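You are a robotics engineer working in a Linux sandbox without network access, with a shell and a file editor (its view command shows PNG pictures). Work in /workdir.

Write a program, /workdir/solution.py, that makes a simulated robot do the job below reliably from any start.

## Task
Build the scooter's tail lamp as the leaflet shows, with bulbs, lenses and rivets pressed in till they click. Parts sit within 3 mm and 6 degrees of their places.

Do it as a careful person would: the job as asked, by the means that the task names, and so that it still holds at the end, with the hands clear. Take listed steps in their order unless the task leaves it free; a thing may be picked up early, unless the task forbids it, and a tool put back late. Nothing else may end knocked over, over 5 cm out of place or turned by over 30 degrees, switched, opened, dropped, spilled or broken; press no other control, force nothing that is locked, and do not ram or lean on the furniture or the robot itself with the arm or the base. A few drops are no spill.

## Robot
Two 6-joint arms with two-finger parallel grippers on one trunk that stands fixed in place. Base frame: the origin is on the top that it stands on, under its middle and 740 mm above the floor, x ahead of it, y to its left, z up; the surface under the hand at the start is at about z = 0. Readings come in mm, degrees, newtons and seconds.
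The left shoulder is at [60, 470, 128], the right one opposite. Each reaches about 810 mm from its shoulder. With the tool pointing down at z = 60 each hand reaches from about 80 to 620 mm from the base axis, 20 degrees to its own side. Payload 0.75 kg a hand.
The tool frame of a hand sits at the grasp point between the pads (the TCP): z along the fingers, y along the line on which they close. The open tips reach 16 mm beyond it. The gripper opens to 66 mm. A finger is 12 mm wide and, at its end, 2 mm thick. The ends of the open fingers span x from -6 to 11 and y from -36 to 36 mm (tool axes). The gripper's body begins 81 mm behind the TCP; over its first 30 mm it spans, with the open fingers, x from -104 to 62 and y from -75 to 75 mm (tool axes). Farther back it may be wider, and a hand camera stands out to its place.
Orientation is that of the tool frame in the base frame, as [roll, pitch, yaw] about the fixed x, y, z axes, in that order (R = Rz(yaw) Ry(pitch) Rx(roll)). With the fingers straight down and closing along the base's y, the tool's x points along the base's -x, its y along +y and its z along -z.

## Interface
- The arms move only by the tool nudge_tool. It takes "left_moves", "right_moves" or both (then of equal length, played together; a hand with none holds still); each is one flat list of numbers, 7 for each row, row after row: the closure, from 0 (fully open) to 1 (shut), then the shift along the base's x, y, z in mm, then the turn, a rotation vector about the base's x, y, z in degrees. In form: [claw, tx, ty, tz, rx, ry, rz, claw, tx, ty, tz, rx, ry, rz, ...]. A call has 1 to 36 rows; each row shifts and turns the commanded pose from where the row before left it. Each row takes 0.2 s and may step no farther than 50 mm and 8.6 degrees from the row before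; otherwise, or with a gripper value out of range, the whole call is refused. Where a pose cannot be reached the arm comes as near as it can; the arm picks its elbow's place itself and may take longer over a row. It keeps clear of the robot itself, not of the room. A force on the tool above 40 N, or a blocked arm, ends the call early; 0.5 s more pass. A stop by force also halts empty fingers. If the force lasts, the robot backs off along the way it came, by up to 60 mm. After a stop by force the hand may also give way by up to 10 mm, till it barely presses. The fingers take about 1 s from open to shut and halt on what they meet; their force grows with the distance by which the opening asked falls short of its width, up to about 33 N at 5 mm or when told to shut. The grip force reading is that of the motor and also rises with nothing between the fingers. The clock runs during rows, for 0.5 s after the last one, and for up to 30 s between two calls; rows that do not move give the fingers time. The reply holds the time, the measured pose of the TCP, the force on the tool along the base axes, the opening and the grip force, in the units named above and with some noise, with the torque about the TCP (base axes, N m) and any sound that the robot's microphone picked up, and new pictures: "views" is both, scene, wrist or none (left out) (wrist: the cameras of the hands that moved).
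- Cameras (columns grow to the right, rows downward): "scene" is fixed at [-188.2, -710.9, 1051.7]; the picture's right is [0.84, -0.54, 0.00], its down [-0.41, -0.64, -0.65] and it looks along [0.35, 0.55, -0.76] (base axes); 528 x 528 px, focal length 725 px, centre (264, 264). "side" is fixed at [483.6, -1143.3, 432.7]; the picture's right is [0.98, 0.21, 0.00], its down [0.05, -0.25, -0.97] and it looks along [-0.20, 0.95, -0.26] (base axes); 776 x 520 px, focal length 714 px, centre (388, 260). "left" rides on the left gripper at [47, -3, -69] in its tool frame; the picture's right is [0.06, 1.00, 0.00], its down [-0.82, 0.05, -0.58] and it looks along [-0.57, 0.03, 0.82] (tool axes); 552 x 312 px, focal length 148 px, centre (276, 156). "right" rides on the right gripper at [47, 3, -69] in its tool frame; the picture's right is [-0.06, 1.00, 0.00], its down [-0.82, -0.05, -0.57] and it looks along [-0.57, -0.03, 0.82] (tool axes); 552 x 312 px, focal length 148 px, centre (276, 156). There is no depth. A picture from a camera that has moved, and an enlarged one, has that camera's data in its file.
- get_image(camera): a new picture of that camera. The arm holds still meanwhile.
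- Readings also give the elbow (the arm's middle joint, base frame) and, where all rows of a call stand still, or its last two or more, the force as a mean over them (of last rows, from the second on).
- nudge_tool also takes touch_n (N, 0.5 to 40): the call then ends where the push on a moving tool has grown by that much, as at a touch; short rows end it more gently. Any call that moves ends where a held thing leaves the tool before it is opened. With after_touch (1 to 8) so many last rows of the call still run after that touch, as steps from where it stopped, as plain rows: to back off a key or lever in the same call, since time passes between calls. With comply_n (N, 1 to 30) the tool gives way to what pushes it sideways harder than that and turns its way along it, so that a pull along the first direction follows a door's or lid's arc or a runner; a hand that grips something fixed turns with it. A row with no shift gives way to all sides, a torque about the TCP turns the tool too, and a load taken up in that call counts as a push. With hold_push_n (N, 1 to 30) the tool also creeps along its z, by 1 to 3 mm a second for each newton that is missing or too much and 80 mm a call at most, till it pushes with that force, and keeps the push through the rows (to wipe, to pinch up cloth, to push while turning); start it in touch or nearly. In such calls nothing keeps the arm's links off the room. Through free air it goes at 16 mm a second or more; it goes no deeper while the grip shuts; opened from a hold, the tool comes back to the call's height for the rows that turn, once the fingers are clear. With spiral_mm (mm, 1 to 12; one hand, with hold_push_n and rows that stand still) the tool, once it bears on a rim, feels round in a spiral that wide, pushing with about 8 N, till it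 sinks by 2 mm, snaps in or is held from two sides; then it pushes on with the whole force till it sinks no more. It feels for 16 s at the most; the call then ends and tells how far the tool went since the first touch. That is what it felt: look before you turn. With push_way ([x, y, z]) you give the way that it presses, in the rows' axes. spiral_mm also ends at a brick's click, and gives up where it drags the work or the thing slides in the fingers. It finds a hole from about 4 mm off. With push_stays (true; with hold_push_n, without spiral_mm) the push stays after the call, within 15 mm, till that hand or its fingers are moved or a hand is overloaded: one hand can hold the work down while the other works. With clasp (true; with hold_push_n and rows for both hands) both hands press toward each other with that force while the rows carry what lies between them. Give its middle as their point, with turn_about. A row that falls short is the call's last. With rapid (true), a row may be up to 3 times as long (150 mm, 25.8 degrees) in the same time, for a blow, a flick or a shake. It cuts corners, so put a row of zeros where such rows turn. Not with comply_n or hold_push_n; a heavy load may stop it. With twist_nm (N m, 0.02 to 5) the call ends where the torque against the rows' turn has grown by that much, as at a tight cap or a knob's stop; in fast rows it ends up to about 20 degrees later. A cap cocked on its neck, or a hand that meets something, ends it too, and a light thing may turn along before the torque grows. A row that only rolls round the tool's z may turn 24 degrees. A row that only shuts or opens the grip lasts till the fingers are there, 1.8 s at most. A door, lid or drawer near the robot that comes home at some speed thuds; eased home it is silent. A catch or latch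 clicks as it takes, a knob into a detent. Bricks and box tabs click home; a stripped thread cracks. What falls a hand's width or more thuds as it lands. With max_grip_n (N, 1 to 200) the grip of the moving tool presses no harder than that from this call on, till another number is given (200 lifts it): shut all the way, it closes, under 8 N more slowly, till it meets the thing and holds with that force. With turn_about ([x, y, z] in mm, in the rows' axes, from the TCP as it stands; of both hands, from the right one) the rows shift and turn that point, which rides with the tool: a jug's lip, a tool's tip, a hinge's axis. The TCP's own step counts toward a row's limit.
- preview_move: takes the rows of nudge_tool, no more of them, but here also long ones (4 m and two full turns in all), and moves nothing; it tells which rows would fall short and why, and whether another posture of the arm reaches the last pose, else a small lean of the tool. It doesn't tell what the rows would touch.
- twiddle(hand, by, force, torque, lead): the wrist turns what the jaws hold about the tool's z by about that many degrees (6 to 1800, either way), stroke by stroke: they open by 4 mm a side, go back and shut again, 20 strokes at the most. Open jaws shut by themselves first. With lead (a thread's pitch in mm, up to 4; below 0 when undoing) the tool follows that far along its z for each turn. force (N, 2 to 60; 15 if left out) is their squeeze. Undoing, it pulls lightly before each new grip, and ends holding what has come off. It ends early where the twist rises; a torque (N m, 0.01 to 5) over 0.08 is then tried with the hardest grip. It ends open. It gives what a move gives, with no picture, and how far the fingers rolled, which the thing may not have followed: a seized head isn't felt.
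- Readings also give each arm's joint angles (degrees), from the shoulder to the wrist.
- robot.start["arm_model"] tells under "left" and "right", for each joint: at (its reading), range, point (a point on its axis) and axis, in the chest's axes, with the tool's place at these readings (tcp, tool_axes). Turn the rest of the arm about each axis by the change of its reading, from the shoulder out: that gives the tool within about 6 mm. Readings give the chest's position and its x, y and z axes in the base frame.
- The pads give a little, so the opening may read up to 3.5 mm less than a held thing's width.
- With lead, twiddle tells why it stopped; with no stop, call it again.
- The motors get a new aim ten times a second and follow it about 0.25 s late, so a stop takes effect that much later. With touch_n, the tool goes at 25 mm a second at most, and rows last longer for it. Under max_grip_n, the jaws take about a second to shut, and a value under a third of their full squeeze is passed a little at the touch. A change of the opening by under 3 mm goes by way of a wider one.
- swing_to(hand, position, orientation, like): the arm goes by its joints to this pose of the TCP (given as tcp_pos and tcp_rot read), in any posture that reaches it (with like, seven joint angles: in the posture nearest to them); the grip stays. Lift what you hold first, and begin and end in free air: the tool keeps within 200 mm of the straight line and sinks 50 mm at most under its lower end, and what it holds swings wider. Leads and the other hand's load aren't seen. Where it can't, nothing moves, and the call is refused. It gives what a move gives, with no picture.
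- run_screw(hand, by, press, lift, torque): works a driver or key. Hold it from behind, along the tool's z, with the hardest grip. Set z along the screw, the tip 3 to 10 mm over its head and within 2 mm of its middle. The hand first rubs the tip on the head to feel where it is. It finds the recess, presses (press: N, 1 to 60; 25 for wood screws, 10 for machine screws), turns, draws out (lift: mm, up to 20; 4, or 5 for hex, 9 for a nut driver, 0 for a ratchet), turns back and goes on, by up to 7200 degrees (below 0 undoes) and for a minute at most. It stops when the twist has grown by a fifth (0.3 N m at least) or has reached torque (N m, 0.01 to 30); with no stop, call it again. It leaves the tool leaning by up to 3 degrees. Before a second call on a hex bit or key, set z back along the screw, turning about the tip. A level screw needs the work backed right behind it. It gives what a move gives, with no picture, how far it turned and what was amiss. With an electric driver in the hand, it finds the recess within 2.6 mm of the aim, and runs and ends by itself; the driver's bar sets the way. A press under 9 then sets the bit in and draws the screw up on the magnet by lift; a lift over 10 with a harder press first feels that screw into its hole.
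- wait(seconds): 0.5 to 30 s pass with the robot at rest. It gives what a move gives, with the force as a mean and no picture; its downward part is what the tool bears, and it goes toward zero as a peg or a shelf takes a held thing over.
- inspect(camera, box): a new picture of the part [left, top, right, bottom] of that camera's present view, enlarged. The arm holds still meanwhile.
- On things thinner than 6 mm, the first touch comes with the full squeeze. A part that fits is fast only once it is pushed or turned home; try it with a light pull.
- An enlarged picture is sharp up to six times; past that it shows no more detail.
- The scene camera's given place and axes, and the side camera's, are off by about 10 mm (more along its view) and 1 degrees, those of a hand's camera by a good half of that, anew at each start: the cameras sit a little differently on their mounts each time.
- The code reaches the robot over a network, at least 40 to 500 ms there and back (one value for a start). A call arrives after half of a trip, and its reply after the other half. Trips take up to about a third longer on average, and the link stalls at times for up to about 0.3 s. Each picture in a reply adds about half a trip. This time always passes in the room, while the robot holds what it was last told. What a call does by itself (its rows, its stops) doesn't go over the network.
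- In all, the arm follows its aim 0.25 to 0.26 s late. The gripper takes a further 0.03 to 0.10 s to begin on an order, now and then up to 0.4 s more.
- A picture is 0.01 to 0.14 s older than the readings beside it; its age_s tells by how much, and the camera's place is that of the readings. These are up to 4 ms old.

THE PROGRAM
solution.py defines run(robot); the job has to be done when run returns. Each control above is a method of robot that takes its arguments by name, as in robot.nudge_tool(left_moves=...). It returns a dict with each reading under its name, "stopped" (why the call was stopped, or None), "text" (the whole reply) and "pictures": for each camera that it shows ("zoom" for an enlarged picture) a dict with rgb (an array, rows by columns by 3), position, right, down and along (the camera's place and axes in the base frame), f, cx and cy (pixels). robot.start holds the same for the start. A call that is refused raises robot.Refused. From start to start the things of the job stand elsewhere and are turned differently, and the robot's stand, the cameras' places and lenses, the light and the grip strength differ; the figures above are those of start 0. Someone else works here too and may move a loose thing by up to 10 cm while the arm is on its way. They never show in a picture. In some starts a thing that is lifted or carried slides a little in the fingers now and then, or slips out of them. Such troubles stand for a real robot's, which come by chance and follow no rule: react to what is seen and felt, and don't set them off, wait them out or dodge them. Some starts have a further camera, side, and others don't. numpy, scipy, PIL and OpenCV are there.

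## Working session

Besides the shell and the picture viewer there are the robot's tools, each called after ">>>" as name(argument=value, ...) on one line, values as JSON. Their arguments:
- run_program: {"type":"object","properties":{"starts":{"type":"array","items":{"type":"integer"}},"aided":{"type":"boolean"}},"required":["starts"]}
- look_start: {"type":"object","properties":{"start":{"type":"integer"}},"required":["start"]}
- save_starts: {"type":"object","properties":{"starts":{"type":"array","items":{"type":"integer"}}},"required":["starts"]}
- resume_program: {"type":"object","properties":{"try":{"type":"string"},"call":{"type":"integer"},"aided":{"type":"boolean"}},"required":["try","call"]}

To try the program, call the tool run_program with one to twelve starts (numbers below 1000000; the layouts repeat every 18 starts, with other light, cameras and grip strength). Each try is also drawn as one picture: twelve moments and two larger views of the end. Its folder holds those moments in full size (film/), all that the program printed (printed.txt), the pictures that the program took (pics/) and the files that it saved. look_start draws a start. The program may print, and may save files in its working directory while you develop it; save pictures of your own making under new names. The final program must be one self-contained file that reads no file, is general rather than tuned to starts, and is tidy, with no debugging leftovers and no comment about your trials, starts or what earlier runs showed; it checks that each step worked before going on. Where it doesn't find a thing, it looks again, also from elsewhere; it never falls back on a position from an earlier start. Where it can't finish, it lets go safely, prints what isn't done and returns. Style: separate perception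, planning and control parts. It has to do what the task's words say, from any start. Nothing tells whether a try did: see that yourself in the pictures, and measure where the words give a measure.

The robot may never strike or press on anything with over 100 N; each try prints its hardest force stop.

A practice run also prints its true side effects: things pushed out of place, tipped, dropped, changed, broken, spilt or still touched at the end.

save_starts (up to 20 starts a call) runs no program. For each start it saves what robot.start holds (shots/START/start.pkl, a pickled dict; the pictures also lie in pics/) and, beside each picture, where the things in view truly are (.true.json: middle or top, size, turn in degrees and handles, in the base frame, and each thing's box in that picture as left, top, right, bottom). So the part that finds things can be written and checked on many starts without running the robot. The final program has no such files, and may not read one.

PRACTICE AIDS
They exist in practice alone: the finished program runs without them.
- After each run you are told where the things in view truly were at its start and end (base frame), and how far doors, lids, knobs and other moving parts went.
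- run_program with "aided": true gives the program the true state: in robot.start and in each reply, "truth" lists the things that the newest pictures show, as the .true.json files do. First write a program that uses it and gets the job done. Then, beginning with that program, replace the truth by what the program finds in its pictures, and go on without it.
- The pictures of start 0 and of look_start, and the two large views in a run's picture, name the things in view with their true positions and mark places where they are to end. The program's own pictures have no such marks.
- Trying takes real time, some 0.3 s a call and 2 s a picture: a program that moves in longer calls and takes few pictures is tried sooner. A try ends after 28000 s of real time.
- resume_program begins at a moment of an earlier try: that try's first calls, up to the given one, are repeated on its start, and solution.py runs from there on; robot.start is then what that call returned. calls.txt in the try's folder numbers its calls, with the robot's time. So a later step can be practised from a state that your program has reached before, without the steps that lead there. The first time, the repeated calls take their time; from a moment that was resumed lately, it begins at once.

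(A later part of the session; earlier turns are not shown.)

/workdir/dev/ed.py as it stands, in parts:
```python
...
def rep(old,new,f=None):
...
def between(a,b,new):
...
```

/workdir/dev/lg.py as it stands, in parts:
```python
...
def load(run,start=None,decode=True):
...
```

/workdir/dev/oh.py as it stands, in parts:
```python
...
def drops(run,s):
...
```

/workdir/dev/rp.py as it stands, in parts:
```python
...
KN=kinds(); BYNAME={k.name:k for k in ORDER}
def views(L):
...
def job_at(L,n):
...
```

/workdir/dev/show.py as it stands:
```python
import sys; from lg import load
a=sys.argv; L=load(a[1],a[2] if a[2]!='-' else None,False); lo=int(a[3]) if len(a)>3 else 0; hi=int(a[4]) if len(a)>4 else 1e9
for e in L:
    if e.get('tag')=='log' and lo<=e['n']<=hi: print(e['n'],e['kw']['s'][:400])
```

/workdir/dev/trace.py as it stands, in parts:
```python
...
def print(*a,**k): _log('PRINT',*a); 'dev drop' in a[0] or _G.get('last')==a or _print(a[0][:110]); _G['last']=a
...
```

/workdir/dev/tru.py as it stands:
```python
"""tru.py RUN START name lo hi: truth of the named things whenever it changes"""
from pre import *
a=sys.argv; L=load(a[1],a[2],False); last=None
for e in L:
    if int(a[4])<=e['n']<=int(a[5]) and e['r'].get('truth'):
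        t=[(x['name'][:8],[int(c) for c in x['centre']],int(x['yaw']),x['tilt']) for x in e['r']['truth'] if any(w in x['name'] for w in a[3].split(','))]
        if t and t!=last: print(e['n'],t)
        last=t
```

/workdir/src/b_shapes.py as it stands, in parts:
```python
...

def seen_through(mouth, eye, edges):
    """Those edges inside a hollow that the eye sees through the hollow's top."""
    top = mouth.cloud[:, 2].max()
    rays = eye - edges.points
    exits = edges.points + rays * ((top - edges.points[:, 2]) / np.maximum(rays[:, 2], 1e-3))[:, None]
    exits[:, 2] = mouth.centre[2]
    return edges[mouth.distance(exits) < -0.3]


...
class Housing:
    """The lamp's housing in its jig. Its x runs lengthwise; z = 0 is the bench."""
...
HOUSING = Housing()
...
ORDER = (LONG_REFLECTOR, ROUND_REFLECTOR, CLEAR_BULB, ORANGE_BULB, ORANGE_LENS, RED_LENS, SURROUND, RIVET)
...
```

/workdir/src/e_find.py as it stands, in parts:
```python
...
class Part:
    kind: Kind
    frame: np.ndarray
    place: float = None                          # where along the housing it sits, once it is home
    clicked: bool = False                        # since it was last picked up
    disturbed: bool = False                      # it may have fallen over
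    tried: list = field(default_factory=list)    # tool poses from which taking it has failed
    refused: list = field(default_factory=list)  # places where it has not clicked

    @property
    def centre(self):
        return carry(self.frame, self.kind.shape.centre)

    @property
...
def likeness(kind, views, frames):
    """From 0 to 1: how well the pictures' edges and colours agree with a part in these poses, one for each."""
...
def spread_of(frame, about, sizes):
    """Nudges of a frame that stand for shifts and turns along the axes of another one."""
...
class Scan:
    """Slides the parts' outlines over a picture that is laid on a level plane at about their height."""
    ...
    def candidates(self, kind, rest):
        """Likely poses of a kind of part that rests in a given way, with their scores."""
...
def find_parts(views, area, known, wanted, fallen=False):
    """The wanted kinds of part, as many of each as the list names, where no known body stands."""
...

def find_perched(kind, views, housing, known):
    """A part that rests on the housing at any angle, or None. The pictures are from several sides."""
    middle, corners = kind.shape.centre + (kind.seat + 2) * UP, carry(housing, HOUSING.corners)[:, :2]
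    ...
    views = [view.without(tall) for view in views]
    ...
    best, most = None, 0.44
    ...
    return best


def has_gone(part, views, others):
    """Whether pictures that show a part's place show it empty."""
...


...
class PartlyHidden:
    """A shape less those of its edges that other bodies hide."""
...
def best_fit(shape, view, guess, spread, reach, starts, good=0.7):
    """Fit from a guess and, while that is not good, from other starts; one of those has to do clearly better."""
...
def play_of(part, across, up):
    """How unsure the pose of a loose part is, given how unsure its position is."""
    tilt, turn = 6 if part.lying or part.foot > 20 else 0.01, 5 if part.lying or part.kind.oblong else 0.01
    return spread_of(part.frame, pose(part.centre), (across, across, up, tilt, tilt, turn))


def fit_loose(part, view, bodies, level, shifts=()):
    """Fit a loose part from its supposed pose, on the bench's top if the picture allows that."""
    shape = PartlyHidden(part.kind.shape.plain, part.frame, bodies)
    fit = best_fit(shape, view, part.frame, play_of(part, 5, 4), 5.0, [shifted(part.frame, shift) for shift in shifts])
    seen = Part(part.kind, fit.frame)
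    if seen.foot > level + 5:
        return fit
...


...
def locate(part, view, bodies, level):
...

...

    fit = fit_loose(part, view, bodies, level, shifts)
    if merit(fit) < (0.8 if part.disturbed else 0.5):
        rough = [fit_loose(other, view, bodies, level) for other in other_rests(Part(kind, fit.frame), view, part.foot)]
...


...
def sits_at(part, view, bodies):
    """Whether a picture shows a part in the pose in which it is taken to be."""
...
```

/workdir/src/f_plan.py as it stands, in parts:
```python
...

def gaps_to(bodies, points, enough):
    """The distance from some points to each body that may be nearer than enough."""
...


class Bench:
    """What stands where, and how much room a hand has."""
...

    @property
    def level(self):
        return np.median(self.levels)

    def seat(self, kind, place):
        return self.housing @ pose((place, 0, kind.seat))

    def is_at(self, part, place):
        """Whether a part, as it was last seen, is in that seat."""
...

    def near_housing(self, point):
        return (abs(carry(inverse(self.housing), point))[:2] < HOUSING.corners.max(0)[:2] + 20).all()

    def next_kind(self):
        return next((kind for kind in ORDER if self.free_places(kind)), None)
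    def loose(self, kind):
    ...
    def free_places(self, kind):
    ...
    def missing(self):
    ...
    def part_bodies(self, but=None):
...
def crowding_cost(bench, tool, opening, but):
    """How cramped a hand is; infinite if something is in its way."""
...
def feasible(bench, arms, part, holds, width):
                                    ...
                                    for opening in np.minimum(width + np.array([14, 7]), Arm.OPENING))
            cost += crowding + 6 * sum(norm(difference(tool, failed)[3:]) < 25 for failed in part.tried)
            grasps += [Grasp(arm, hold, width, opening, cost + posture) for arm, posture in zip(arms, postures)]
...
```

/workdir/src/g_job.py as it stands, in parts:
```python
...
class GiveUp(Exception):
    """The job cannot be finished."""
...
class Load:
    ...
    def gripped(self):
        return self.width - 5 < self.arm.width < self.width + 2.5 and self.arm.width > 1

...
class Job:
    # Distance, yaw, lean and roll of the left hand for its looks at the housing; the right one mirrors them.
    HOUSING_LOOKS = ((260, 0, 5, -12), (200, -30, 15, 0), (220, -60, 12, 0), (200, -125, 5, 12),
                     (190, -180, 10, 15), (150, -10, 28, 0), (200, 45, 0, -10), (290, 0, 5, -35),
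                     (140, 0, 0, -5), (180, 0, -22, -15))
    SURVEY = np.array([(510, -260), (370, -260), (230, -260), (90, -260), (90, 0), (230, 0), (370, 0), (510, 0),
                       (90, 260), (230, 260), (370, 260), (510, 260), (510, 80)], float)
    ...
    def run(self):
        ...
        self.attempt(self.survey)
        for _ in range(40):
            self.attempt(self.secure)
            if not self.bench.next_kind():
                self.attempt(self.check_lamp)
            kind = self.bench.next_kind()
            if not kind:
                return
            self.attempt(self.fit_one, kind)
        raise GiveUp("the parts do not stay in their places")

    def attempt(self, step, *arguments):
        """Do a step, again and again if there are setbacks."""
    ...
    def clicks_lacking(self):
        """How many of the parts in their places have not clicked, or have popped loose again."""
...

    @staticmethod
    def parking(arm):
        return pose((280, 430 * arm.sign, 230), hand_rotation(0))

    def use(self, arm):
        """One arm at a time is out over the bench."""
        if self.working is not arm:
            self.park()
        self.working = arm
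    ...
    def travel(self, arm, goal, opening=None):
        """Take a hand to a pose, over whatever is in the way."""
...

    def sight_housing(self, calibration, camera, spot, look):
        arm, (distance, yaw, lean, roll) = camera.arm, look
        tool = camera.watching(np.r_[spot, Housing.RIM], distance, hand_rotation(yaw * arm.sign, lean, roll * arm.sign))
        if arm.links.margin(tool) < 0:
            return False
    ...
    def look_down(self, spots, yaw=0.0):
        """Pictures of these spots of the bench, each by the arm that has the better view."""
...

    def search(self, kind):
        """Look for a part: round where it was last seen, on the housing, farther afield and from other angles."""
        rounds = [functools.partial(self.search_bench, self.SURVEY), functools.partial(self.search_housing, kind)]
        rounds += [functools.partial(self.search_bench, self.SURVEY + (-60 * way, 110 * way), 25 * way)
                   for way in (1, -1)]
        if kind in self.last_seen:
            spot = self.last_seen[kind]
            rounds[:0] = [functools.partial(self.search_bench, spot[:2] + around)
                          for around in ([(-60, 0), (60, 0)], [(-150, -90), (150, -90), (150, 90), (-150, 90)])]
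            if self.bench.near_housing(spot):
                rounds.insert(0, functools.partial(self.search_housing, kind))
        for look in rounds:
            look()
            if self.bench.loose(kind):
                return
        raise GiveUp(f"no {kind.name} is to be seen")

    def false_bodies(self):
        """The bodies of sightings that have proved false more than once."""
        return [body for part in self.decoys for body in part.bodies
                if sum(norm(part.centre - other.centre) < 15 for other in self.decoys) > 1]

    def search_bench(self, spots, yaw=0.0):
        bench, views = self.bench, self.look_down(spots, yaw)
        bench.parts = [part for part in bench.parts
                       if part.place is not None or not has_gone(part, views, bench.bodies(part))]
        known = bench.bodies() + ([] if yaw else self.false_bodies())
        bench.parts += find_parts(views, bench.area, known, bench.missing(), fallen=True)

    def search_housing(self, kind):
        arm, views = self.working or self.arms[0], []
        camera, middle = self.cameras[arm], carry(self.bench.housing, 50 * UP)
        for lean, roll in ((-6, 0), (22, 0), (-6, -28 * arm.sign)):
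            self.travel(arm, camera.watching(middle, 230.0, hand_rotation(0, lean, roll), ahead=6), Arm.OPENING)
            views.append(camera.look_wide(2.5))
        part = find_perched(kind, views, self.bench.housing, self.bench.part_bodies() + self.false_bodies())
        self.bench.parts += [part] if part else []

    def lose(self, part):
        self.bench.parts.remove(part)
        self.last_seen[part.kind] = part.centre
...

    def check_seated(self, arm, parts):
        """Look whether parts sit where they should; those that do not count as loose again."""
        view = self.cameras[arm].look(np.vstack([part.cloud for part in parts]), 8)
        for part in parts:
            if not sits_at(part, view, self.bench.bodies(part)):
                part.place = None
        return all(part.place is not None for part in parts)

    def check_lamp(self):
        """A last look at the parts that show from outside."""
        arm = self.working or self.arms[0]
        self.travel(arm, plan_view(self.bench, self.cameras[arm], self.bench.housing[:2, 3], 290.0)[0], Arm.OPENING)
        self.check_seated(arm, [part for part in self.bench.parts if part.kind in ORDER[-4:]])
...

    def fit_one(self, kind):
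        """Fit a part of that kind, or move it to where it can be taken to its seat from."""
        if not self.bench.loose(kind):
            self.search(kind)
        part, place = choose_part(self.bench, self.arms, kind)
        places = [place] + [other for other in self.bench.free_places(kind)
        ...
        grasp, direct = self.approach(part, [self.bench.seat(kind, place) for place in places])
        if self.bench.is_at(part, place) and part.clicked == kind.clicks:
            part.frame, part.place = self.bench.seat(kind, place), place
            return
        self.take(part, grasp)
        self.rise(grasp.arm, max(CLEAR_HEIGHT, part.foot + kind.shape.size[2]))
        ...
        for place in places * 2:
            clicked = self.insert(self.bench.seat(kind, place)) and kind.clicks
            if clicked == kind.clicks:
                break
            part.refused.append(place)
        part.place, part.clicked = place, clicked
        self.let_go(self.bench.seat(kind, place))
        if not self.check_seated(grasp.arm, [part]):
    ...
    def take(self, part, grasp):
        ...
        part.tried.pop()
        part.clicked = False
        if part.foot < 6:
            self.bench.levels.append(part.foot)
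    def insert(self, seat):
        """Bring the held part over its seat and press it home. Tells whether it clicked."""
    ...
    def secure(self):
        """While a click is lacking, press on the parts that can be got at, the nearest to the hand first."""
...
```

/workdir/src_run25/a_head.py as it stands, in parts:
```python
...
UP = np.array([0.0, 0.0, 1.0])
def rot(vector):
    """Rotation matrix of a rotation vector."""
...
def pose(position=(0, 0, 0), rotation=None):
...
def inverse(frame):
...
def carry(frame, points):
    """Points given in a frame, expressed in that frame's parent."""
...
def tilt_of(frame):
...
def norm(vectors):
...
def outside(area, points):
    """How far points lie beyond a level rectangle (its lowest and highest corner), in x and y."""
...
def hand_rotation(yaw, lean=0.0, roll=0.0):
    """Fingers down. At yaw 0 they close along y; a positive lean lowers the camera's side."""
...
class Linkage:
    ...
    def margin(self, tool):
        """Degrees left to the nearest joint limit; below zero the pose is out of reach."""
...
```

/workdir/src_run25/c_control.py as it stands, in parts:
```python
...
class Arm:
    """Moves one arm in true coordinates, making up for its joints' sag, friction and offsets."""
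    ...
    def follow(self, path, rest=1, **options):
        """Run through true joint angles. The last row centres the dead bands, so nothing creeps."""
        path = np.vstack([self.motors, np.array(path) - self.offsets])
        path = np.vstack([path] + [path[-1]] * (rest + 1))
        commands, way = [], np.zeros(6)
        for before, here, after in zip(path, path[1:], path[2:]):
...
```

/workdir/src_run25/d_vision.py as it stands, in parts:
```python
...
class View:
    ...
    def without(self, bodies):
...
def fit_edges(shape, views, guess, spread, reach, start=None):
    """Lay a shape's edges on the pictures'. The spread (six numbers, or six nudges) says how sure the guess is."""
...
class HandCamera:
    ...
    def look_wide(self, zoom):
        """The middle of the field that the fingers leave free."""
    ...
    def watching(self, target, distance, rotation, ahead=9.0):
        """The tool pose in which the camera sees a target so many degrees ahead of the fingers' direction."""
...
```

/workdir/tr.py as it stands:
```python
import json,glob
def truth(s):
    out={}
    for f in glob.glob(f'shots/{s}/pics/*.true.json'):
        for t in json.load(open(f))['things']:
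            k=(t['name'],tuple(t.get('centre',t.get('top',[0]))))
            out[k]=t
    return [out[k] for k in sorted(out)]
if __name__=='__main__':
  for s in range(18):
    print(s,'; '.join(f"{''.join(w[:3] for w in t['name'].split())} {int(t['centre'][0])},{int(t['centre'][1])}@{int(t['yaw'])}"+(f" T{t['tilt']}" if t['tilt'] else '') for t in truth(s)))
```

```bash
cd /workdir && cat > /tmp/a.py <<'EOF'
from pre import *
L=load('026','55',False)
print(L[0]['r']['arm_model']['left']['range'])
for e in L:
    if 355<=e['n']<=384 and e['name'] in('nudge_tool','swing_to'): print(e['n'],e['name'],e['r']['left_joint angles'])
EOF
./py /tmp/a.py | head -9; for s in 56 89; do echo ==== $s; ./py dev/show.py 026 $s 120 470 | grep -v "== \|sits \|dev drop\|got 0" | cut -c1-130; done
```

```text
[[-175.0, 175.0], [-104.0, 70.0], [0.0, 0.0], [2.0, 178.0], [-175.0, 175.0], [-105.0, 126.0], [-175.0, 175.0]]
355 nudge_tool [36.1, 32.1, 0.0, 39.6, 6.7, 97.5, 35.7]
357 nudge_tool [62.2, 50.9, 0.0, 13.5, 7.8, 119.7, 63.9]
359 nudge_tool [79.2, 56.1, 0.0, 1.2, -21.7, 121.0, 68.3]
361 nudge_tool [55.1, 55.4, 0.0, 4.8, 18.6, 120.8, 61.3]
363 nudge_tool [30.2, 48.8, 0.0, 10.1, 11.4, 124.8, 38.1]
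364 nudge_tool [30.2, 49.1, 0.0, 11.1, 11.5, 124.3, 38.5]
365 swing_to [30.2, 49.4, 0.0, 11.1, 11.5, 124.3, 38.5]
366 nudge_tool [51.2, 52.8, 0.0, 5.4, 8.4, 115.0, 53.0]
==== 56
121 pressed round reflector err -0.3 0.4 0.7 u -76 right snaps 0 pops 0
126 locate 0.6 -0.4 3.7 0.0 -0.0 64.6 z 2.7 like 1.00 sup 1.00/1.00/0.62#14
128 took right 445 -240 23 lean 10 cost 7.8 w 18.5
131 inhand -0.1 -0.2 -0.6 -0.9 0.1 0.0 sup 1.00/1.00/0.88#13
132 DROP clear bulb 267 -19 65
140 locate 0.3 -0.1 0.8 -0.0 -0.0 79.4 z 0.0 like 1.00 sup 1.00/1.00/0.63#14
142 locate -0.1 0.1 0.0 -0.0 0.0 -0.1 z 0.1 like 1.00 sup 1.00/1.00/0.92#14
144 took right 107 -158 21 lean 10 cost 7.9 w 18.0
147 inhand -0.9 -0.3 0.1 -1.2 0.6 0.2 sup 0.97/0.97/0.83#13
152 pressed clear bulb err 0.0 0.1 0.1 u -20 right snaps 1 pops 0
161 perched clear bulb ('265 -69 53', '91')
163 locate -0.4 -1.2 -4.7 6.1 -5.4 98.1 z 52.6 like 0.27 sup 0.35/0.83/0.25#46
163 PRINT Setback: there is no way to take the clear bulb
169 perched clear bulb ('266 -70 54', '72')
172 locate 0.6 1.0 -5.6 17.6 -23.0 114.1 z 46.4 like 0.31 sup 0.52/1.00/0.19#42
172 PRINT Setback: there is no way to take the clear bulb
178 perched clear bulb None
224 perched clear bulb None
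281 PRINT Cannot finish: no clear bulb is to be seen
282 PRINT Not done: clear bulb not fitted; orange bulb not fitted; orange bulb not fitted; orange lens not fitted; orange lens not
282 cpu 78
==== 89
120 inhand -1.1 0.0 4.1 0.1 -0.4 -0.1 sup 0.90/0.90/0.90#1
125 pressed round reflector err 0.5 -0.5 0.3 u -76 right snaps 0 pops 0
131 locate 0.6 0.2 2.0 -0.0 -0.0 140.2 z -0.4 like 1.00 sup 0.96/0.98/0.68#14
134 locate 0.1 0.4 0.0 0.0 0.0 -0.0 z -0.4 like 1.00 sup 1.00/1.00/0.93#14
136 took right 177 -81 20 lean 10 cost 7.9 w 18.4
139 inhand -0.6 0.0 0.1 -0.7 1.3 -0.3 sup 0.93/0.93/0.86#13
140 DROP clear bulb 263 -15 62
148 locate -0.1 0.1 1.4 -0.0 -0.0 65.9 z -0.5 like 1.00 sup 0.98/0.98/0.64#14
150 took right 203 -169 20 lean 10 cost 7.8 w 18.4
153 inhand 0.1 0.0 0.1 0.2 0.0 0.2 sup 0.90/0.91/0.89#13
158 pressed clear bulb err 0.3 0.1 0.3 u 20 right snaps 1 pops 0
167 perched clear bulb ('265 -9 51', '79')
170 locate None sup 0.38/0.91/0.67#43
170 PRINT Setback: the clear bulb is not where it was
176 perched clear bulb ('266 -42 53', '88')
178 locate -1.4 -3.0 1.0 -3.0 7.3 106.2 z 49.5 like 0.81 sup 0.62/0.92/0.72#16
180 took left 265 -42 53 lean 81 cost 27.3 w 18.4
181 PUTDOWN 112 10 10 90 -120
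187 PRINT PUSH clear bulb 20
195 pressed BYTIP err -0.2 -0.2 0.7 u 20 right snaps 2 pops 1
200 locate -0.4 -0.2 -0.8 -0.5 -0.9 153.1 z 9.5 like 0.90 sup 0.92/0.94/0.89#14
204 locate 0.2 -0.2 -0.1 -1.2 0.7 176.8 z 9.4 like 0.98 sup 1.00/1.00/0.60#14
207 took right 129 1 9 lean 60 cost 25.6 w 18.4
211 inhand -0.2 0.1 0.2 -0.3 -0.1 -0.4 sup 0.94/0.94/0.88#13
212 DROP clear bulb 256 -57 60
224 perched clear bulb ('257 -8 51', '68')
227 locate -1.6 1.3 -5.8 -5.4 -4.2 48.9 z 41.6 like 0.28 sup 0.44/0.83/0.29#53
230 locate 3.6 -2.9 5.5 13.8 -17.8 17.1 z 45.6 like 0.52 sup 0.57/1.00/0.35#35
232 locate 2.7 -14.3 5.4 -54.8 9.0 36.4 z 45.6 like 0.54 sup 0.75/1.00/0.17#32
232 PRINT Setback: there is no way to take the clear bulb
238 perched clear bulb None
285 perched clear bulb ('254 -58 64', '8')
288 locate -2.8 -3.4 2.4 -6.5 6.1 41.4 z 45.9 like 0.87 sup 0.70/0.72/0.34#55
290 locate 6.0 -2.4 -0.3 -6.6 -9.3 36.2 z 44.3 like 0.89 sup 0.64/0.98/0.65#17
292 took right 255 -58 65 lean 10 cost 7.9 w 18.7
295 inhand -0.2 0.4 0.2 3.3 -0.6 18.4 sup 0.97/0.97/0.88#13
301 pressed clear bulb err -0.0 0.1 0.1 u -20 right snaps 3 pops 1
306 locate 0.6 0.1 1.1 -0.0 0.0 49.0 z -0.8 like 1.00 sup 0.90/0.90/0.51#14
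308 took right 460 -252 17 lean 10 cost 7.8 w 13.6
311 inhand -0.3 0.0 -0.6 -0.1 0.8 -0.9 sup 1.00/1.00/0.85#13
312 DROP orange bulb 262 -118 62
320 locate 1.0 0.1 0.7 -0.0 0.0 -173.2 z -0.5 like 1.00 sup 1.00/1.00/0.82#14
322 took right 334 -170 18 lean 10 cost 8.1 w 13.6
325 inhand 0.9 0.0 1.1 0.2 -0.8 -0.4 sup 1.00/1.00/0.89#13
330 pressed orange bulb err -0.1 0.1 0.8 u 76 right snaps 4 pops 1
339 perched orange bulb None
378 find 13 views want 1 got 1 [('orange bulb', '551 -316 7', '90', '0.99')]
381 locate 0.7 -1.9 -2.5 0.1 -2.5 138.2 z 4.6 like 1.00 sup 0.88/0.88/0.44#14
383 locate -0.5 0.2 1.9 -0.5 -0.0 -178.3 z 4.1 like 1.00 sup 0.93/0.93/0.88#14
384 PRINT Setback: the fingers do not get down beside the orange bulb
387 locate -0.5 0.1 -2.4 1.0 0.1 176.9 z 4.5 like 1.00 sup 0.88/0.88/0.48#14
391 took right 554 -315 4 lean 48 cost 40.4 w 13.6
394 inhand -0.6 -0.2 -4.3 -1.4 1.8 1.5 sup 1.00/1.00/0.60#13
395 DROP orange bulb 253 -118 62
408 perched orange bulb None
412 find 2 views want 1 got 1 [('orange bulb', '149 -109 6', '90', '0.96')]
414 locate -0.3 -0.9 -1.9 1.8 -0.5 55.7 z 5.1 like 1.00 sup 1.00/1.00/0.48#14
416 locate 1.9 1.3 2.1 0.2 0.1 -0.8 z 7.3 like 0.88 sup 0.85/0.98/0.97#14
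418 took right 149 -109 7 lean 90 cost 10.1 w 13.9
419 PUTDOWN 112 0 7 90 90
428 locate 1.2 -2.6 0.9 0.7 0.7 -6.7 z 6.7 like 0.88 sup 0.88/0.94/0.92#14
430 took left 131 3 7 lean 90 cost 15.4 w 13.6
431 PUTDOWN 114 9 7 90 60
440 locate -1.1 1.2 0.3 0.7 0.3 -168.9 z 6.7 like 0.88 sup 0.83/0.97/0.97#14
444 locate 0.7 0.3 -2.1 -0.4 0.6 -179.4 z 5.9 like 1.00 sup 1.00/1.00/0.56#14
447 took right 128 -1 6 lean 60 cost 27.1 w 13.6
451 inhand 0.3 0.1 -1.7 1.6 0.8 -1.2 sup 1.00/1.00/0.80#13
456 pressed orange bulb err 0.4 -0.4 0.8 u -76 right snaps 5 pops 1
459 PRINT Cannot finish: dev end 7
460 PRINT Not done: orange lens not fitted; orange lens not fitted; red lens not fitted; surround not fitted; rivet not fitted; ri
460 cpu 130
```

```bash
cd /workdir && ./py dev/show.py 026 61 120 260 | grep -v "== \|sits \|dev drop\|got 0" | cut -c1-130;  ./py dev/tru.py 026 61 clear,long 130 200 | cut -c1-150 | head -24
```

```text
122 locate 0.5 -0.1 1.4 -0.0 0.0 49.1 z 0.1 like 1.00 sup 1.00/1.00/0.62#14
124 locate 0.1 0.3 0.1 -0.0 -0.0 0.0 z 0.2 like 1.00 sup 0.98/0.98/0.96#14
126 took right 165 -149 21 lean 10 cost 8.0 w 18.6
129 inhand 0.3 -0.0 0.2 -0.6 -0.1 0.0 sup 0.94/0.94/0.90#13
130 DROP clear bulb 266 -62 62
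138 locate 0.6 -0.2 -0.0 -0.0 -0.0 88.3 z -1.3 like 0.97 sup 0.92/0.92/0.60#14
140 took right 376 -176 19 lean 10 cost 7.8 w 18.6
143 inhand -0.2 0.0 -0.7 -0.0 0.2 -0.0 sup 0.94/0.94/0.88#13
148 pressed clear bulb err 0.5 0.1 0.1 u 20 right snaps 1 pops 0
157 perched clear bulb ('262 -10 51', '71')
159 locate -6.7 5.2 -1.6 20.0 -16.4 100.4 z 49.4 like 0.49 sup 0.59/1.00/0.23#45
159 PRINT Setback: there is no way to take the clear bulb
165 perched clear bulb ('264 -10 52', '95')
167 locate -27.5 -2.3 23.0 65.2 64.9 76.5 z 53.3 like 0.81 sup 0.81/1.00/0.36#35
169 locate -15.9 0.6 18.0 131.5 -15.6 121.1 z 35.8 like 0.99 sup 0.57/1.00/0.66#49
172 locate 0.3 -0.1 -0.3 0.1 -0.2 0.2 z 35.6 like 0.95 sup 1.00/1.00/0.90#13
174 took left 267 -21 56 lean 10 cost 15.3 w 18.2
177 inhand -0.1 -0.1 -0.4 -0.8 -0.2 0.3 sup 0.97/0.97/0.90#13
178 DROP clear bulb 267 -62 60
190 perched clear bulb ('259 -49 54', '93')
193 locate 1.7 2.4 1.0 3.4 -8.2 58.4 z 57.3 like 0.85 sup 0.82/0.86/0.64#46
195 took right 259 -48 54 lean 90 cost 17.1 w 19.8
196 PUTDOWN 120 -42 11 90 30
202 PRINT PUSH clear bulb 20
211 pressed BYTIP err 4.5 -0.3 -31.7 u 20 right snaps 1 pops 1
214 locate 1.8 1.8 -1.3 0.1 0.8 15.5 z 12.9 like 0.85 sup 0.84/0.84/0.55#14
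216 took right 129 -59 13 lean 48 cost 17.7 w 20.9
219 inhand 1.0 -1.8 -2.6 -26.5 0.8 -21.7 sup 0.93/0.93/0.48#13
219 PRINT Setback: the clear bulb lies badly in the hand
219 PUTDOWN 130 -40 11 90 180
230 locate 0.7 -1.0 -2.8 0.1 2.3 158.3 z 11.8 like 0.90 sup 0.88/0.90/0.90#14
234 locate -1.3 0.3 1.1 0.7 -0.6 21.6 z 13.1 like 1.00 sup 0.98/0.98/0.90#14
238 locate 0.9 -0.3 -1.0 0.3 0.8 0.3 z 12.1 like 0.87 sup 0.90/0.92/0.88#14
241 took left 130 -57 12 lean 90 cost 11.3 w 20.5
242 PUTDOWN 120 -42 11 90 30
248 PRINT PUSH clear bulb 20
258 pressed BYTIP err 4.8 -0.1 -31.9 u 20 right snaps 1 pops 1
130 [('long ref', [263, -40, 44], -90, 0), ('clear st', [263, -60, 83], 90, 1), ('clear st', [373, -175, 21], 89, 0)]
131 [('long ref', [262, -40, 44], -90, 0), ('clear st', [256, -48, 54], -43, 117), ('clear st', [373, -175, 21], 89, 0)]
140 [('long ref', [262, -40, 44], -90, 0), ('clear st', [256, -48, 54], -43, 117), ('clear st', [372, -175, 21], 89, 0)]
141 [('long ref', [262, -40, 44], -90, 0), ('clear st', [256, -48, 54], -43, 117), ('clear st', [373, -174, 80], 89, 0)]
142 [('long ref', [262, -40, 44], -90, 0), ('clear st', [256, -48, 54], -43, 117), ('clear st', [262, -19, 84], 90, 0)]
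144 [('long ref', [262, -40, 44], -90, 0), ('clear st', [256, -48, 54], -43, 117), ('clear st', [264, -19, 69], 90, 0)]
145 [('long ref', [262, -40, 44], -90, 0), ('clear st', [256, -48, 54], -43, 117), ('clear st', [263, -20, 62], 90, 0)]
146 [('long ref', [262, -40, 44], -90, 0), ('clear st', [256, -48, 54], -43, 117), ('clear st', [263, -20, 57], 90, 0)]
147 [('long ref', [262, -40, 44], -90, 0), ('clear st', [256, -48, 54], -44, 117), ('clear st', [263, -20, 56], 90, 0)]
148 [('long ref', [262, -40, 44], -90, 0), ('clear st', [256, -48, 54], -44, 117), ('clear st', [263, -20, 57], 90, 0)]
174 [('long ref', [262, -40, 44], -90, 0), ('clear st', [256, -48, 54], -44, 117), ('clear st', [263, -20, 57], 90, 1)]
175 [('long ref', [262, -40, 44], -90, 0), ('clear st', [256, -48, 54], -44, 117), ('clear st', [263, -22, 107], 90, 1)]
176 [('long ref', [262, -40, 46], -90, 7), ('clear st', [254, -48, 54], -44, 114), ('clear st', [263, -60, 82], 90, 1)]
177 [('long ref', [262, -40, 46], -90, 7), ('clear st', [254, -48, 54], -43, 114), ('clear st', [263, -60, 82], 90, 1)]
178 [('long ref', [262, -40, 47], -90, 11), ('clear st', [254, -48, 53], -42, 112), ('clear st', [263, -60, 81], 90, 1)]
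179 [('long ref', [262, -40, 44], -90, 0), ('clear st', [256, -47, 54], -28, 102), ('clear st', [397, -165, 10], 53, 90)]
195 [('long ref', [263, -40, 44], -91, 0), ('clear st', [256, -46, 54], -31, 102), ('clear st', [397, -165, 10], 53, 90)]
196 [('long ref', [263, -41, 85], -93, 2), ('clear st', [256, -47, 96], -33, 102), ('clear st', [397, -165, 10], 53, 90)]
197 [('long ref', [123, -72, 26], 122, 12), ('clear st', [126, -61, 36], -154, 92), ('clear st', [397, -165, 10], 53, 90)]
198 [('long ref', [125, -68, 11], 120, 3), ('clear st', [128, -59, 21], -157, 92), ('clear st', [397, -165, 10], 53, 90)]
199 [('long ref', [125, -66, 11], 120, 5), ('clear st', [129, -57, 20], -159, 93), ('clear st', [397, -165, 10], 53, 90)]
200 [('long ref', [125, -66, 11], 120, 5), ('clear st', [129, -57, 20], -160, 93), ('clear st', [397, -165, 10], 53, 90)]
```

```bash
cd /workdir && cat > dev/oh3.py <<'EOF'
"""oh3.py RUN START...: replay the searches on the housing"""
from rp import *
INV={v:k for k,v in KN.items()}
def cases(run,s):
    L=load(run,s); V={v.n:v for v in views(L)}
    for e in L:
        if e.get('tag')=='log' and e['kw']['s'].startswith('perched'):
            n=e['n']; k=[k for k in ORDER if k.name in e['kw']['s']][0]; vs=[V[m] for m in sorted(V) if m<=n][-3:]
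            T={tuple(x['centre']):x for y in L if y['name']=='inspect' and y['n'] in [v.n for v in vs] for x in y['r'].get('truth') or [] if x['name']==INV[k]}
            yield n,k,vs,job_at(L,n),[(x['centre'],x['tilt']) for x in T.values() if x['centre'][2]>30]
if __name__=='__main__':
    rec=[]; old=S.likeness; fe=S.fit_edges; last=[]
    def fe2(*a,**k): r=fe(*a,**k); last[:]=[r]; return r
    def lk(k,v,f): r=old(k,v,f); rec.append((last[0].support,r,last[0].shown,Part(k,f[0]))); return r
    S.likeness=lk; S.fit_edges=fe2
    for s in sys.argv[2:]:
        done=[]
        for n,k,vs,j,T in cases(sys.argv[1],s):
            if (k,T) in done: continue
            done.append((k,T)); rec.clear(); b=j.bench; p=find_perched(k,vs,b.housing,b.part_bodies())
            print(s,n,vs[0].side[0],k.name,[([int(v) for v in c],t) for c,t in T],'->',p and ([int(v) for v in p.centre],round(tilt_of(p.frame))))
            seen=[]
            for sup,like,sh,p in sorted(rec,key=lambda o:-o[0]*o[1]):
                if all(norm(p.centre-c)>10 for c in seen) and len(seen)<2 and sup*like>.2:
                    seen.append(p.centre); print(f'      sup {sup:.2f} like {like:.2f} shown {sh:.2f}',p.centre.round(),round(tilt_of(p.frame)),'OK' if any(norm(p.centre-c)<6 for c,_ in T) else '')
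EOF
./py dev/oh3.py 026 54 55 56 60 61 67 83 89
```

```text
54 93 l long reflector [([263, -40, 44], 0)] -> ([262, -40, 43], 0)
      sup 0.79 like 0.92 shown 1.00 [263. -41.  44.] 0 OK
      sup 0.47 like 0.52 shown 1.00 [260. -31.  48.] 95 
54 148 r round reflector [([263, -116, 44], 0), ([263, 35, 44], 0)] -> ([263, 33, 44], 0)
      sup 0.76 like 0.88 shown 0.98 [264.  34.  44.] 0 OK
      sup 0.60 like 0.58 shown 0.67 [246. -81.  49.] 97 
54 306 r surround [([262, -40, 41], 0)] -> None
      sup 0.85 like 0.48 shown 0.44 [262. -42.  41.] 0 OK
55 159 r clear bulb [([260, -30, 55], 90), ([263, -60, 57], 0)] -> ([270, -71, 51], 74)
      sup 0.75 like 0.81 shown 0.68 [270. -71.  52.] 74 
      sup 0.61 like 0.54 shown 1.00 [266. -21.  53.] 13 
55 257 r clear bulb [([258, -78, 51], 92)] -> ([260, -78, 49], 94)
      sup 0.77 like 0.86 shown 1.00 [261. -78.  49.] 94 OK
      sup 0.77 like 0.66 shown 0.75 [264. -37.  53.] 97 
55 297 r clear bulb [([263, -60, 57], 0)] -> None
      sup 0.61 like 0.58 shown 1.00 [268.  18.  54.] 42 
      sup 0.53 like 0.53 shown 0.70 [263. -69.  64.] 65 
56 161 r clear bulb [([279, 11, 47], 105), ([263, -60, 57], 0)] -> ([264, -69, 53], 91)
      sup 0.71 like 0.72 shown 0.70 [265. -69.  53.] 91 
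      sup 0.63 like 0.73 shown 1.00 [277.  13.  48.] 102 OK
61 157 r clear bulb [([256, -48, 54], 117), ([263, -20, 57], 0)] -> ([261, -10, 50], 71)
      sup 0.71 like 0.78 shown 0.64 [262. -10.  51.] 71 
      sup 0.61 like 0.62 shown 1.00 [259. -61.  55.] 106 
61 190 l clear bulb [([256, -47, 54], 102)] -> ([259, -49, 53], 93)
      sup 0.70 like 0.73 shown 0.82 [259. -49.  54.] 93 OK
      sup 0.66 like 0.76 shown 0.69 [269.  -9.  52.] 74 
67 231 r orange lens [([263, 36, 58], 0)] -> None
67 279 r orange lens [([263, 36, 58], 0), ([263, -116, 60], 0)] -> ([263, -114, 57], 0)
      sup 0.91 like 0.99 shown 1.00 [ 263. -115.   58.] 0 OK
67 317 l red lens [([263, -40, 60], 0)] -> ([263, -39, 57], 1)
      sup 0.70 like 0.97 shown 0.83 [263. -40.  58.] 1 OK
      sup 0.42 like 0.61 shown 0.83 [263. -51.  59.] 1 
67 355 r surround [([263, -40, 41], 0)] -> None
83 93 l long reflector [([263, -40, 44], 0)] -> ([263, -42, 45], 1)
      sup 0.78 like 0.90 shown 1.00 [263. -43.  45.] 1 OK
      sup 0.46 like 0.48 shown 1.00 [260. -29.  52.] 93 
83 193 r round reflector [([264, -116, 44], 0), ([263, 36, 44], 0)] -> ([263, 33, 45], 1)
      sup 0.72 like 0.89 shown 0.99 [264.  34.  45.] 1 OK
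      sup 0.77 like 0.77 shown 0.45 [281. -28.  36.] 97 
83 384 r rivet [([263, 77, 38], 0), ([263, -157, 37], 0)] -> ([263, 76, 38], 15)
      sup 0.64 like 0.87 shown 0.52 [264.  77.  39.] 15 OK
83 415 l rivet [([266, 77, 44], 34), ([263, -157, 37], 0)] -> ([267, 75, 43], 21)
      sup 0.60 like 0.81 shown 0.89 [267.  75.  44.] 21 OK
89 167 r clear bulb [([267, -43, 53], 80), ([263, -20, 57], 0)] -> ([265, -8, 51], 79)
      sup 0.73 like 0.83 shown 0.63 [265.  -9.  51.] 79 
      sup 0.75 like 0.78 shown 0.87 [265. -42.  54.] 83 OK
89 224 r clear bulb [([258, -58, 66], 0), ([263, -20, 57], 0)] -> ([257, -8, 50], 68)
      sup 0.71 like 0.81 shown 0.63 [257.  -8.  51.] 68 
      sup 0.57 like 0.53 shown 1.00 [260. -59.  52.] 22 
89 339 r orange bulb [([263, 36, 55], 0)] -> None
```

```bash
cd /workdir && cat > /tmp/a.py <<'EOF'
from oh3 import *
from oh import drops
def test(k,vs,b,T,tag):
    for u in k.places:
        p=Part(k,b.seat(k,u)); 
        if any(q.kind is k and q.place==u for q in b.parts): continue
        bodies=[x for q in b.parts if q.place is not None for x in q.bodies]+b.fixed
        sup=[fit_edges(PartlyHidden(k.shape.plain,p.frame,bodies),[v],p.frame,(1.5,)*6,2.5).support for v in vs]
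        there=[(t) for c,t in T if norm((p.centre-c))<9]
        print(tag,k.name,u,np.array(sup),[int(sits_at(p,v,bodies)) for v in vs],f'{likeness(k,vs,[p.frame]*3):.2f}','THERE' if there else '',there or '')
for s in '54 55 56 61 67 83 89'.split():
    done=[]
    for n,k,vs,j,T in cases('026',s):
        if (k,T) not in done: test(k,vs,j.bench,T,(s,n))
        done.append((k,T))
for s in '56 67 89'.split():
    for d in drops('024',s):
        k=d['kind']; T=[(x['centre'],x['tilt']) for x in d['truth'][0] if x['name']==INV[k]]; test(k,d['views'],d['job'].bench,T,(s,d['n']))
EOF
./py /tmp/a.py
```

```text
('54', 93) long reflector 0.0 [0.99 0.85 0.9 ] [1, 1, 1] 0.92 THERE [0]
('54', 148) round reflector 76.0 [0.77 0.97 0.73] [1, 1, 1] 0.84 THERE [0]
('54', 306) surround 0.0 [0.79 0.77 0.79] [1, 1, 1] 0.15 THERE [0]
('55', 159) clear bulb 20.0 [0.64 0.32 0.48] [1, 0, 1] 0.28  
('55', 257) clear bulb -20.0 [0.72 0.41 0.13] [1, 0, 0] 0.14  
('55', 297) clear bulb 20.0 [0.95 0.29 0.35] [1, 0, 0] 0.04  
('56', 161) clear bulb 20.0 [0.71 0.4  0.37] [1, 0, 0] 0.11  
('61', 157) clear bulb -20.0 [0.82 0.33 0.29] [1, 0, 0] 0.22  
('61', 190) clear bulb -20.0 [0.71 0.32 0.6 ] [1, 0, 1] 0.27  
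('67', 231) orange lens -76.0 [0. 0. 0.] [0, 0, 0] 0.00  
('67', 279) orange lens -76.0 [0.98 1.   1.  ] [1, 1, 1] 0.98 THERE [0]
('67', 317) red lens 0.0 [1.   0.93 0.91] [1, 1, 1] 0.92 THERE [0]
('67', 355) surround 0.0 [0.78 0.73 0.66] [1, 1, 1] 0.14 THERE [0]
('83', 93) long reflector 0.0 [1.   0.86 0.94] [1, 1, 1] 0.91 THERE [0]
('83', 193) round reflector 76.0 [0.73 0.96 0.7 ] [1, 1, 1] 0.85 THERE [0]
('83', 384) rivet 117.0 [0.73 0.89 0.  ] [1, 1, 0] 0.38 THERE [0]
('83', 415) rivet 117.0 [0.39 0.49 0.28] [0, 1, 0] 0.20 THERE [34]
('89', 167) clear bulb -20.0 [0.75 0.3  0.3 ] [1, 0, 0] 0.23  
('89', 224) clear bulb -20.0 [0.75 0.84 0.19] [1, 1, 0] 0.55  
('89', 339) orange bulb -76.0 [0.   0.   0.69] [0, 0, 1] 0.00  
('56', 82) long reflector 0.0 [1.   0.85 0.8 ] [1, 1, 1] 0.89 THERE [0]
('56', 100) round reflector 76.0 [0.64 0.34 0.22] [1, 0, 0] 0.63  
('56', 100) round reflector -76.0 [0.   0.   0.17] [0, 0, 0] 0.29  
('56', 120) round reflector -76.0 [1.   0.92 0.74] [1, 1, 1] 0.90 THERE [0]
('67', 83) long reflector 0.0 [0.65 0.29 0.4 ] [1, 0, 0] 0.65  
('67', 101) round reflector 76.0 [0.64 0.28 0.26] [1, 0, 0] 0.65  
('67', 101) round reflector -76.0 [0.43 0.67 0.17] [0, 1, 0] 0.39  
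('67', 119) round reflector -76.0 [0.64 0.31 0.24] [1, 0, 0] 0.62  
('89', 260) surround 0.0 [0.85 0.8  0.86] [1, 1, 1] 0.15 THERE [0]
```

```bash
cd /workdir && cat > /tmp/a.py <<'EOF'
from rp import *
import glob,collections,re
W=collections.defaultdict(list); ns=[]
for d in sorted(glob.glob('runs/019*')+glob.glob('runs/021*')+glob.glob('runs/025*')):
    r,s=re.match(r'runs/(\d+)_start(\d+)',d).groups(); L=load(r,s,False)
    for e in L:
        if e.get('tag')=='log':
            t=e['kw']['s']
            if t.startswith('== '): k=BYNAME[t[3:]]
            if t.startswith('took'): W[k.name].append(float(t.split()[-1])-k.width)
            if t.startswith('NOTS'): ns.append((r,s,t))
for k,v in W.items(): print(k,np.percentile(v,[0,5,50,95,100]))
print(ns)
j=job_at(L,100)
for y in (-40,10):
  for u in (-117,0,117):
    print(y,u,[[round(a.links.margin(j.cameras[a].watching(np.array([263,y+u,50.]),d,hand_rotation(0,lean,0),6))) for d in (180,210) for lean in (-6,22,-32)] for a in j.arms])
EOF
./py /tmp/a.py
```

```text
long reflector [-1.4  -1.38 -1.1  -1.   -1.  ]
round reflector [-1.7  -1.56 -1.3  -1.   -1.  ]
clear bulb [-2.   -2.   -1.6  -1.33 -1.2 ]
orange bulb [-1.8 -1.7 -1.5 -1.3 -1.1]
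orange lens [-1.8  -1.66 -1.35 -1.1  -1.  ]
red lens [-1.  -0.9 -0.7 -0.6 -0.5]
surround [-2.6  -2.6  -2.5  -0.62 -0.4 ]
rivet [-1.8  -1.76 -1.6  -1.23 -1.1 ]
[('019', '59', 'NOTSITS clear bulb sup 0.42/0.42/0.42#1'), ('021', '84', 'NOTSITS rivet sup 0.40/0.40/0.40#1')]
-40 -117 [[-14, -14, -14, -14, -14, -14], [37, 53, 16, 32, 47, 10]]
-40 0 [[-14, 26, -14, -14, 22, -14], [28, 45, -14, 22, 40, -14]]
-40 117 [[33, 49, 10, 27, 44, 1], [-14, 2, -14, -14, -14, -14]]
10 -117 [[-14, -14, -14, -14, -14, -14], [34, 50, 12, 29, 45, 5]]
10 0 [[21, 41, -14, 12, 38, -14], [9, 38, -14, -14, 34, -14]]
10 117 [[37, 53, 15, 32, 47, 9], [-14, -14, -14, -14, -14, -14]]
```

```bash
cd /workdir && cat > /tmp/e.py <<'EOF'
from ed import *
# elbow guard
rep('''        path = np.vstack([self.motors, np.array(path) - self.offsets])
        path = np.vstack([path] + [path[-1]] * (rest + 1))
''','''        path = np.array(path) - self.offsets
        path[:, 1:3] += np.outer(np.maximum(7 - path[:, 2], 0), (-0.5, 1))      # a straight elbow could flip over
        path = np.vstack([self.motors, path] + [path[-1]] * (rest + 1))
''')
# gaps_to moves next to the solids
s=open('/workdir/src/f_plan.py').read(); i=s.index('def gaps_to'); j=s.index('class Bench'); g=s[i:j]
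open('/workdir/src/f_plan.py','w').write(s[:i]+s[j:])
rep('def seen_through(',g+'def seen_through(')
rep('''    clicked: bool = False                        # since it was last picked up
''','')
rep('''    @property
    def bodies(self):
        return [(self.frame''','''    @property
    def perched(self):
        return self.foot > 20

    @property
    def bodies(self):
        return [(self.frame''')
rep("6 if part.lying or part.foot > 20 else","6 if part.lying or part.perched else")
between('def find_perched(','def has_gone(','''def find_perched(kind, views, spot, bodies):
    """A part that rests on the housing at any angle, near a spot, or None. The pictures are from several sides."""
    shape, middle = kind.shape.plain, kind.shape.centre + (kind.seat + 2) * UP
    tall = [(frame, solid) for frame, solid in bodies if carry(frame, solid.cloud)[:, 2].max() > middle[2] + 2]
    views = [view.without(tall) for view in views]
    scan = Scan(views[0], spot[:2] + [[-90], [90]], middle[2])

    def overlap(frame):
        return -gaps_to(bodies, carry(frame, shape.cloud), 0.0).min(initial=0)

    best, most = None, 0.45
    for tip, lift in ((0, 0), (0, 8), (22, 0), (45, 0), (68, 0), (90, 0), (112, 0)):
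        found = scan.candidates(kind, pose(middle + lift * UP, rot((tip, 0, 0))) @ pose(-kind.shape.centre))
        for _, frame in sorted((entry for entry in found if overlap(entry[1]) < 6), key=lambda entry: -entry[0])[:8]:
            for reach in (4.0, 2.5):
                spread = spread_of(frame, frame @ pose(kind.shape.centre), (6, 6, 6, 15, 15, 15))
                fit = fit_edges(shape, views, frame, spread, reach)
                frame = fit.frame
            merit = fit.support * likeness(kind, views, [frame] * len(views))
            if merit > most and overlap(frame) < 4:
                best, most = Part(kind, frame), merit
    return best


''')
rep('''    fit = fit_loose(part, view, bodies, level, shifts)
    if merit(fit) < (0.8 if part.disturbed else 0.5):''','''    fit = fit_loose(part, view, bodies, level, shifts)
    if not part.perched and merit(fit) < (0.8 if part.disturbed else 0.5):''')
rep('''    shape = PartlyHidden(part.kind.shape.plain, part.frame, bodies)
    fit = best_fit(''','''    shape = PartlyHidden(part.kind.shape.plain, part.frame, bodies)
    if part.perched:
        return fit_edges(shape, [view], part.frame, play_of(part, 1, 0.5), 2.0)
    fit = best_fit(''')
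between('    def is_at(self, part, place):','    def near_housing','')
between('    def near_housing','    def next_kind','''    def on_housing(self, point):
        """The point of the housing's middle line that is nearest to a point."""
        along = np.clip(carry(inverse(self.housing), point)[0], -Housing.RIVET_AT, Housing.RIVET_AT)
        return carry(self.housing, (along, 0, Housing.SOCKET_TOP))

''')
rep('''            cost += crowding + 6 * sum(''','''            if part.perched:    # nothing else may come between the fingers as they close
                crowding = max(crowding, *(crowding_cost(bench, tool, gap, part) for gap in np.arange(width, opening, 3)))
            cost += crowding + 6 * sum(''')
rep("self.arm.width < self.width + 2.5","self.arm.width < self.width + 0.8")
between('    def search(self, kind):','    def lose(self, part):','''    def search(self, kind):
        """Look for a part: round where it was last seen and, if no twin is at hand, all over and from other angles."""
        bench, spot = self.bench, self.last_seen.get(kind)
        if spot is not None:
            if norm((bench.on_housing(spot) - spot)[:2]) < 60:
                self.search_housing(kind, bench.on_housing(spot))
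            for around in ([(-60, 0), (60, 0)], [(-150, -90), (150, -90), (150, 90), (-150, 90)]):
                if kind in bench.missing():
                    self.search_bench(spot[:2] + around)
        for way in (0, 1, -1):
            if bench.free_places(kind) and not bench.loose(kind):
                self.search_bench(self.SURVEY + (-60 * way, 110 * way), 25 * way)
        if bench.free_places(kind) and not bench.loose(kind):
            raise GiveUp(f"no {kind.name} is to be seen")

    def false_bodies(self):
        """The bodies of sightings that have proved false more than once."""
        return [body for part in self.decoys for body in part.bodies
                if sum(norm(part.centre - other.centre) < 15 for other in self.decoys) > 1]

    def search_bench(self, spots, yaw=0.0):
        bench, views = self.bench, self.look_down(spots, yaw)
        bench.parts = [part for part in bench.parts
                       if part.perched or not has_gone(part, views, bench.bodies(part))]
        known = bench.bodies() + ([] if yaw else self.false_bodies())
        bench.parts += find_parts(views, bench.area, known, bench.missing(), fallen=True)

    def search_housing(self, kind, spot):
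        """Look from three sides whether a part is in its seat, or rests near that spot of the housing."""
        bench, views = self.bench, []
        camera = self.cameras[min(self.arms, key=lambda arm: norm(arm.links.shoulder - spot))]
        for look in self.CLOSE_LOOKS:
            self.travel(camera.arm, self.looking_at(camera, spot, look), Arm.OPENING)
            views.append(camera.look_wide(2.0))
        for place in bench.free_places(kind):
            part = Part(kind, bench.seat(kind, place), place)
            if all(sits_at(part, view, bench.bodies()) for view in views):
                bench.parts.append(part)
                part.place = None if kind.clicks and self.clicks_lacking() > 0 else place
                return
        part = find_perched(kind, views, spot, [(bench.housing, HOUSING.deck), *bench.part_bodies(), *self.false_bodies()])
        bench.parts += [part] if part else []

''')
between('    HOUSING_LOOKS = (','    SURVEY =','''    CLOSE_LOOKS = ((140, 0, 0, -5), (150, -10, 28, 0), (180, 0, -22, -15))
    HOUSING_LOOKS = ((260, 0, 5, -12), (200, -30, 15, 0), (220, -60, 12, 0), (200, -125, 5, 12),
                     (190, -180, 10, 15), (150, -10, 28, 0), (200, 45, 0, -10), (290, 0, 5, -35),
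                     (140, 0, 0, -5), (180, 0, -22, -15))
''')
rep('''    def sight_housing(self, calibration, camera, spot, look):
        arm, (distance, yaw, lean, roll) = camera.arm, look
        tool = camera.watching(np.r_[spot, Housing.RIM], distance, hand_rotation(yaw * arm.sign, lean, roll * arm.sign))
''','''    @staticmethod
    def looking_at(camera, spot, look):
        sign, (distance, yaw, lean, roll) = camera.arm.sign, look
        return camera.watching(np.r_[spot[:2], Housing.RIM], distance, hand_rotation(yaw * sign, lean, roll * sign))

    def sight_housing(self, calibration, camera, spot, look):
        arm, tool = camera.arm, self.looking_at(camera, spot, look)
''')
between('    def check_seated(self, arm, parts):','    def check_lamp','''    def check_seated(self, arm, parts):
        """Look whether parts sit where they should; those that do not have to be looked for."""
        view = self.cameras[arm].look(np.vstack([part.cloud for part in parts]), 8)
        amiss = [part for part in parts if not sits_at(part, view, self.bench.bodies(part))]
        for part in amiss:
            self.lose(part)
        return not amiss

''')
rep('''        if not self.bench.loose(kind):
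            self.search(kind)
        part, place''','''        self.secure()
        kind = self.bench.next_kind()
        if kind in self.bench.missing():
            self.search(kind)
        if not self.bench.loose(kind):
            return
        part, place''')
rep('''    def fit_one(self, kind):
        """Fit a part of that kind, or move it to where it can be taken to its seat from."""''','''    def fit_next(self):
        """Fit the next part, or move it to where it can be taken to its seat from."""''')
rep('''        if self.bench.is_at(part, place) and part.clicked == kind.clicks:
            part.frame, part.place = self.bench.seat(kind, place), place
            return
''','')
rep('''            clicked = self.insert(self.bench.seat(kind, place)) and kind.clicks
            if clicked == kind.clicks:
                break
            part.refused.append(place)
        part.place, part.clicked = place, clicked
''','''            if self.insert(self.bench.seat(kind, place)) or not kind.clicks:
                break
            part.refused.append(place)
        part.place = place
''')
rep('''        part.clicked = False
''','')
between('        for _ in range(40):','        raise GiveUp("the parts do not stay','''        for _ in range(40):
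            self.attempt(self.fit_next)
            if not self.bench.next_kind():
                self.attempt(self.check_lamp)
            if not self.bench.next_kind():
                return
''')
rep('''        """A last look at the parts that show from outside."""
''','''        """A last look at the parts that show from outside."""
        self.secure()
''')
EOF
./py /tmp/e.py && sed -n '/def fit_next/,/def choose_grasp/p' src/g_job.py
```

```text
    def fit_next(self):
        """Fit the next part, or move it to where it can be taken to its seat from."""
        self.secure()
        kind = self.bench.next_kind()
        if kind in self.bench.missing():
            self.search(kind)
        if not self.bench.loose(kind):
            return
        part, place = choose_part(self.bench, self.arms, kind)
        places = [place] + [other for other in self.bench.free_places(kind)
                            if kind.handed and other != place and other not in part.refused]
        grasp, direct = self.approach(part, [self.bench.seat(kind, place) for place in places])
        self.take(part, grasp)
        self.rise(grasp.arm, max(CLEAR_HEIGHT, part.foot + kind.shape.size[2]))
        if not direct:
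            self.put_down(grasp.goal)
            return
        for place in places * 2:
            if self.insert(self.bench.seat(kind, place)) or not kind.clicks:
                break
            part.refused.append(place)
        part.place = place
        self.let_go(self.bench.seat(kind, place))
        if not self.check_seated(grasp.arm, [part]):
            raise Setback(f"the {kind.name} does not sit as it should")

    def choose_grasp(self, part, seats):
```

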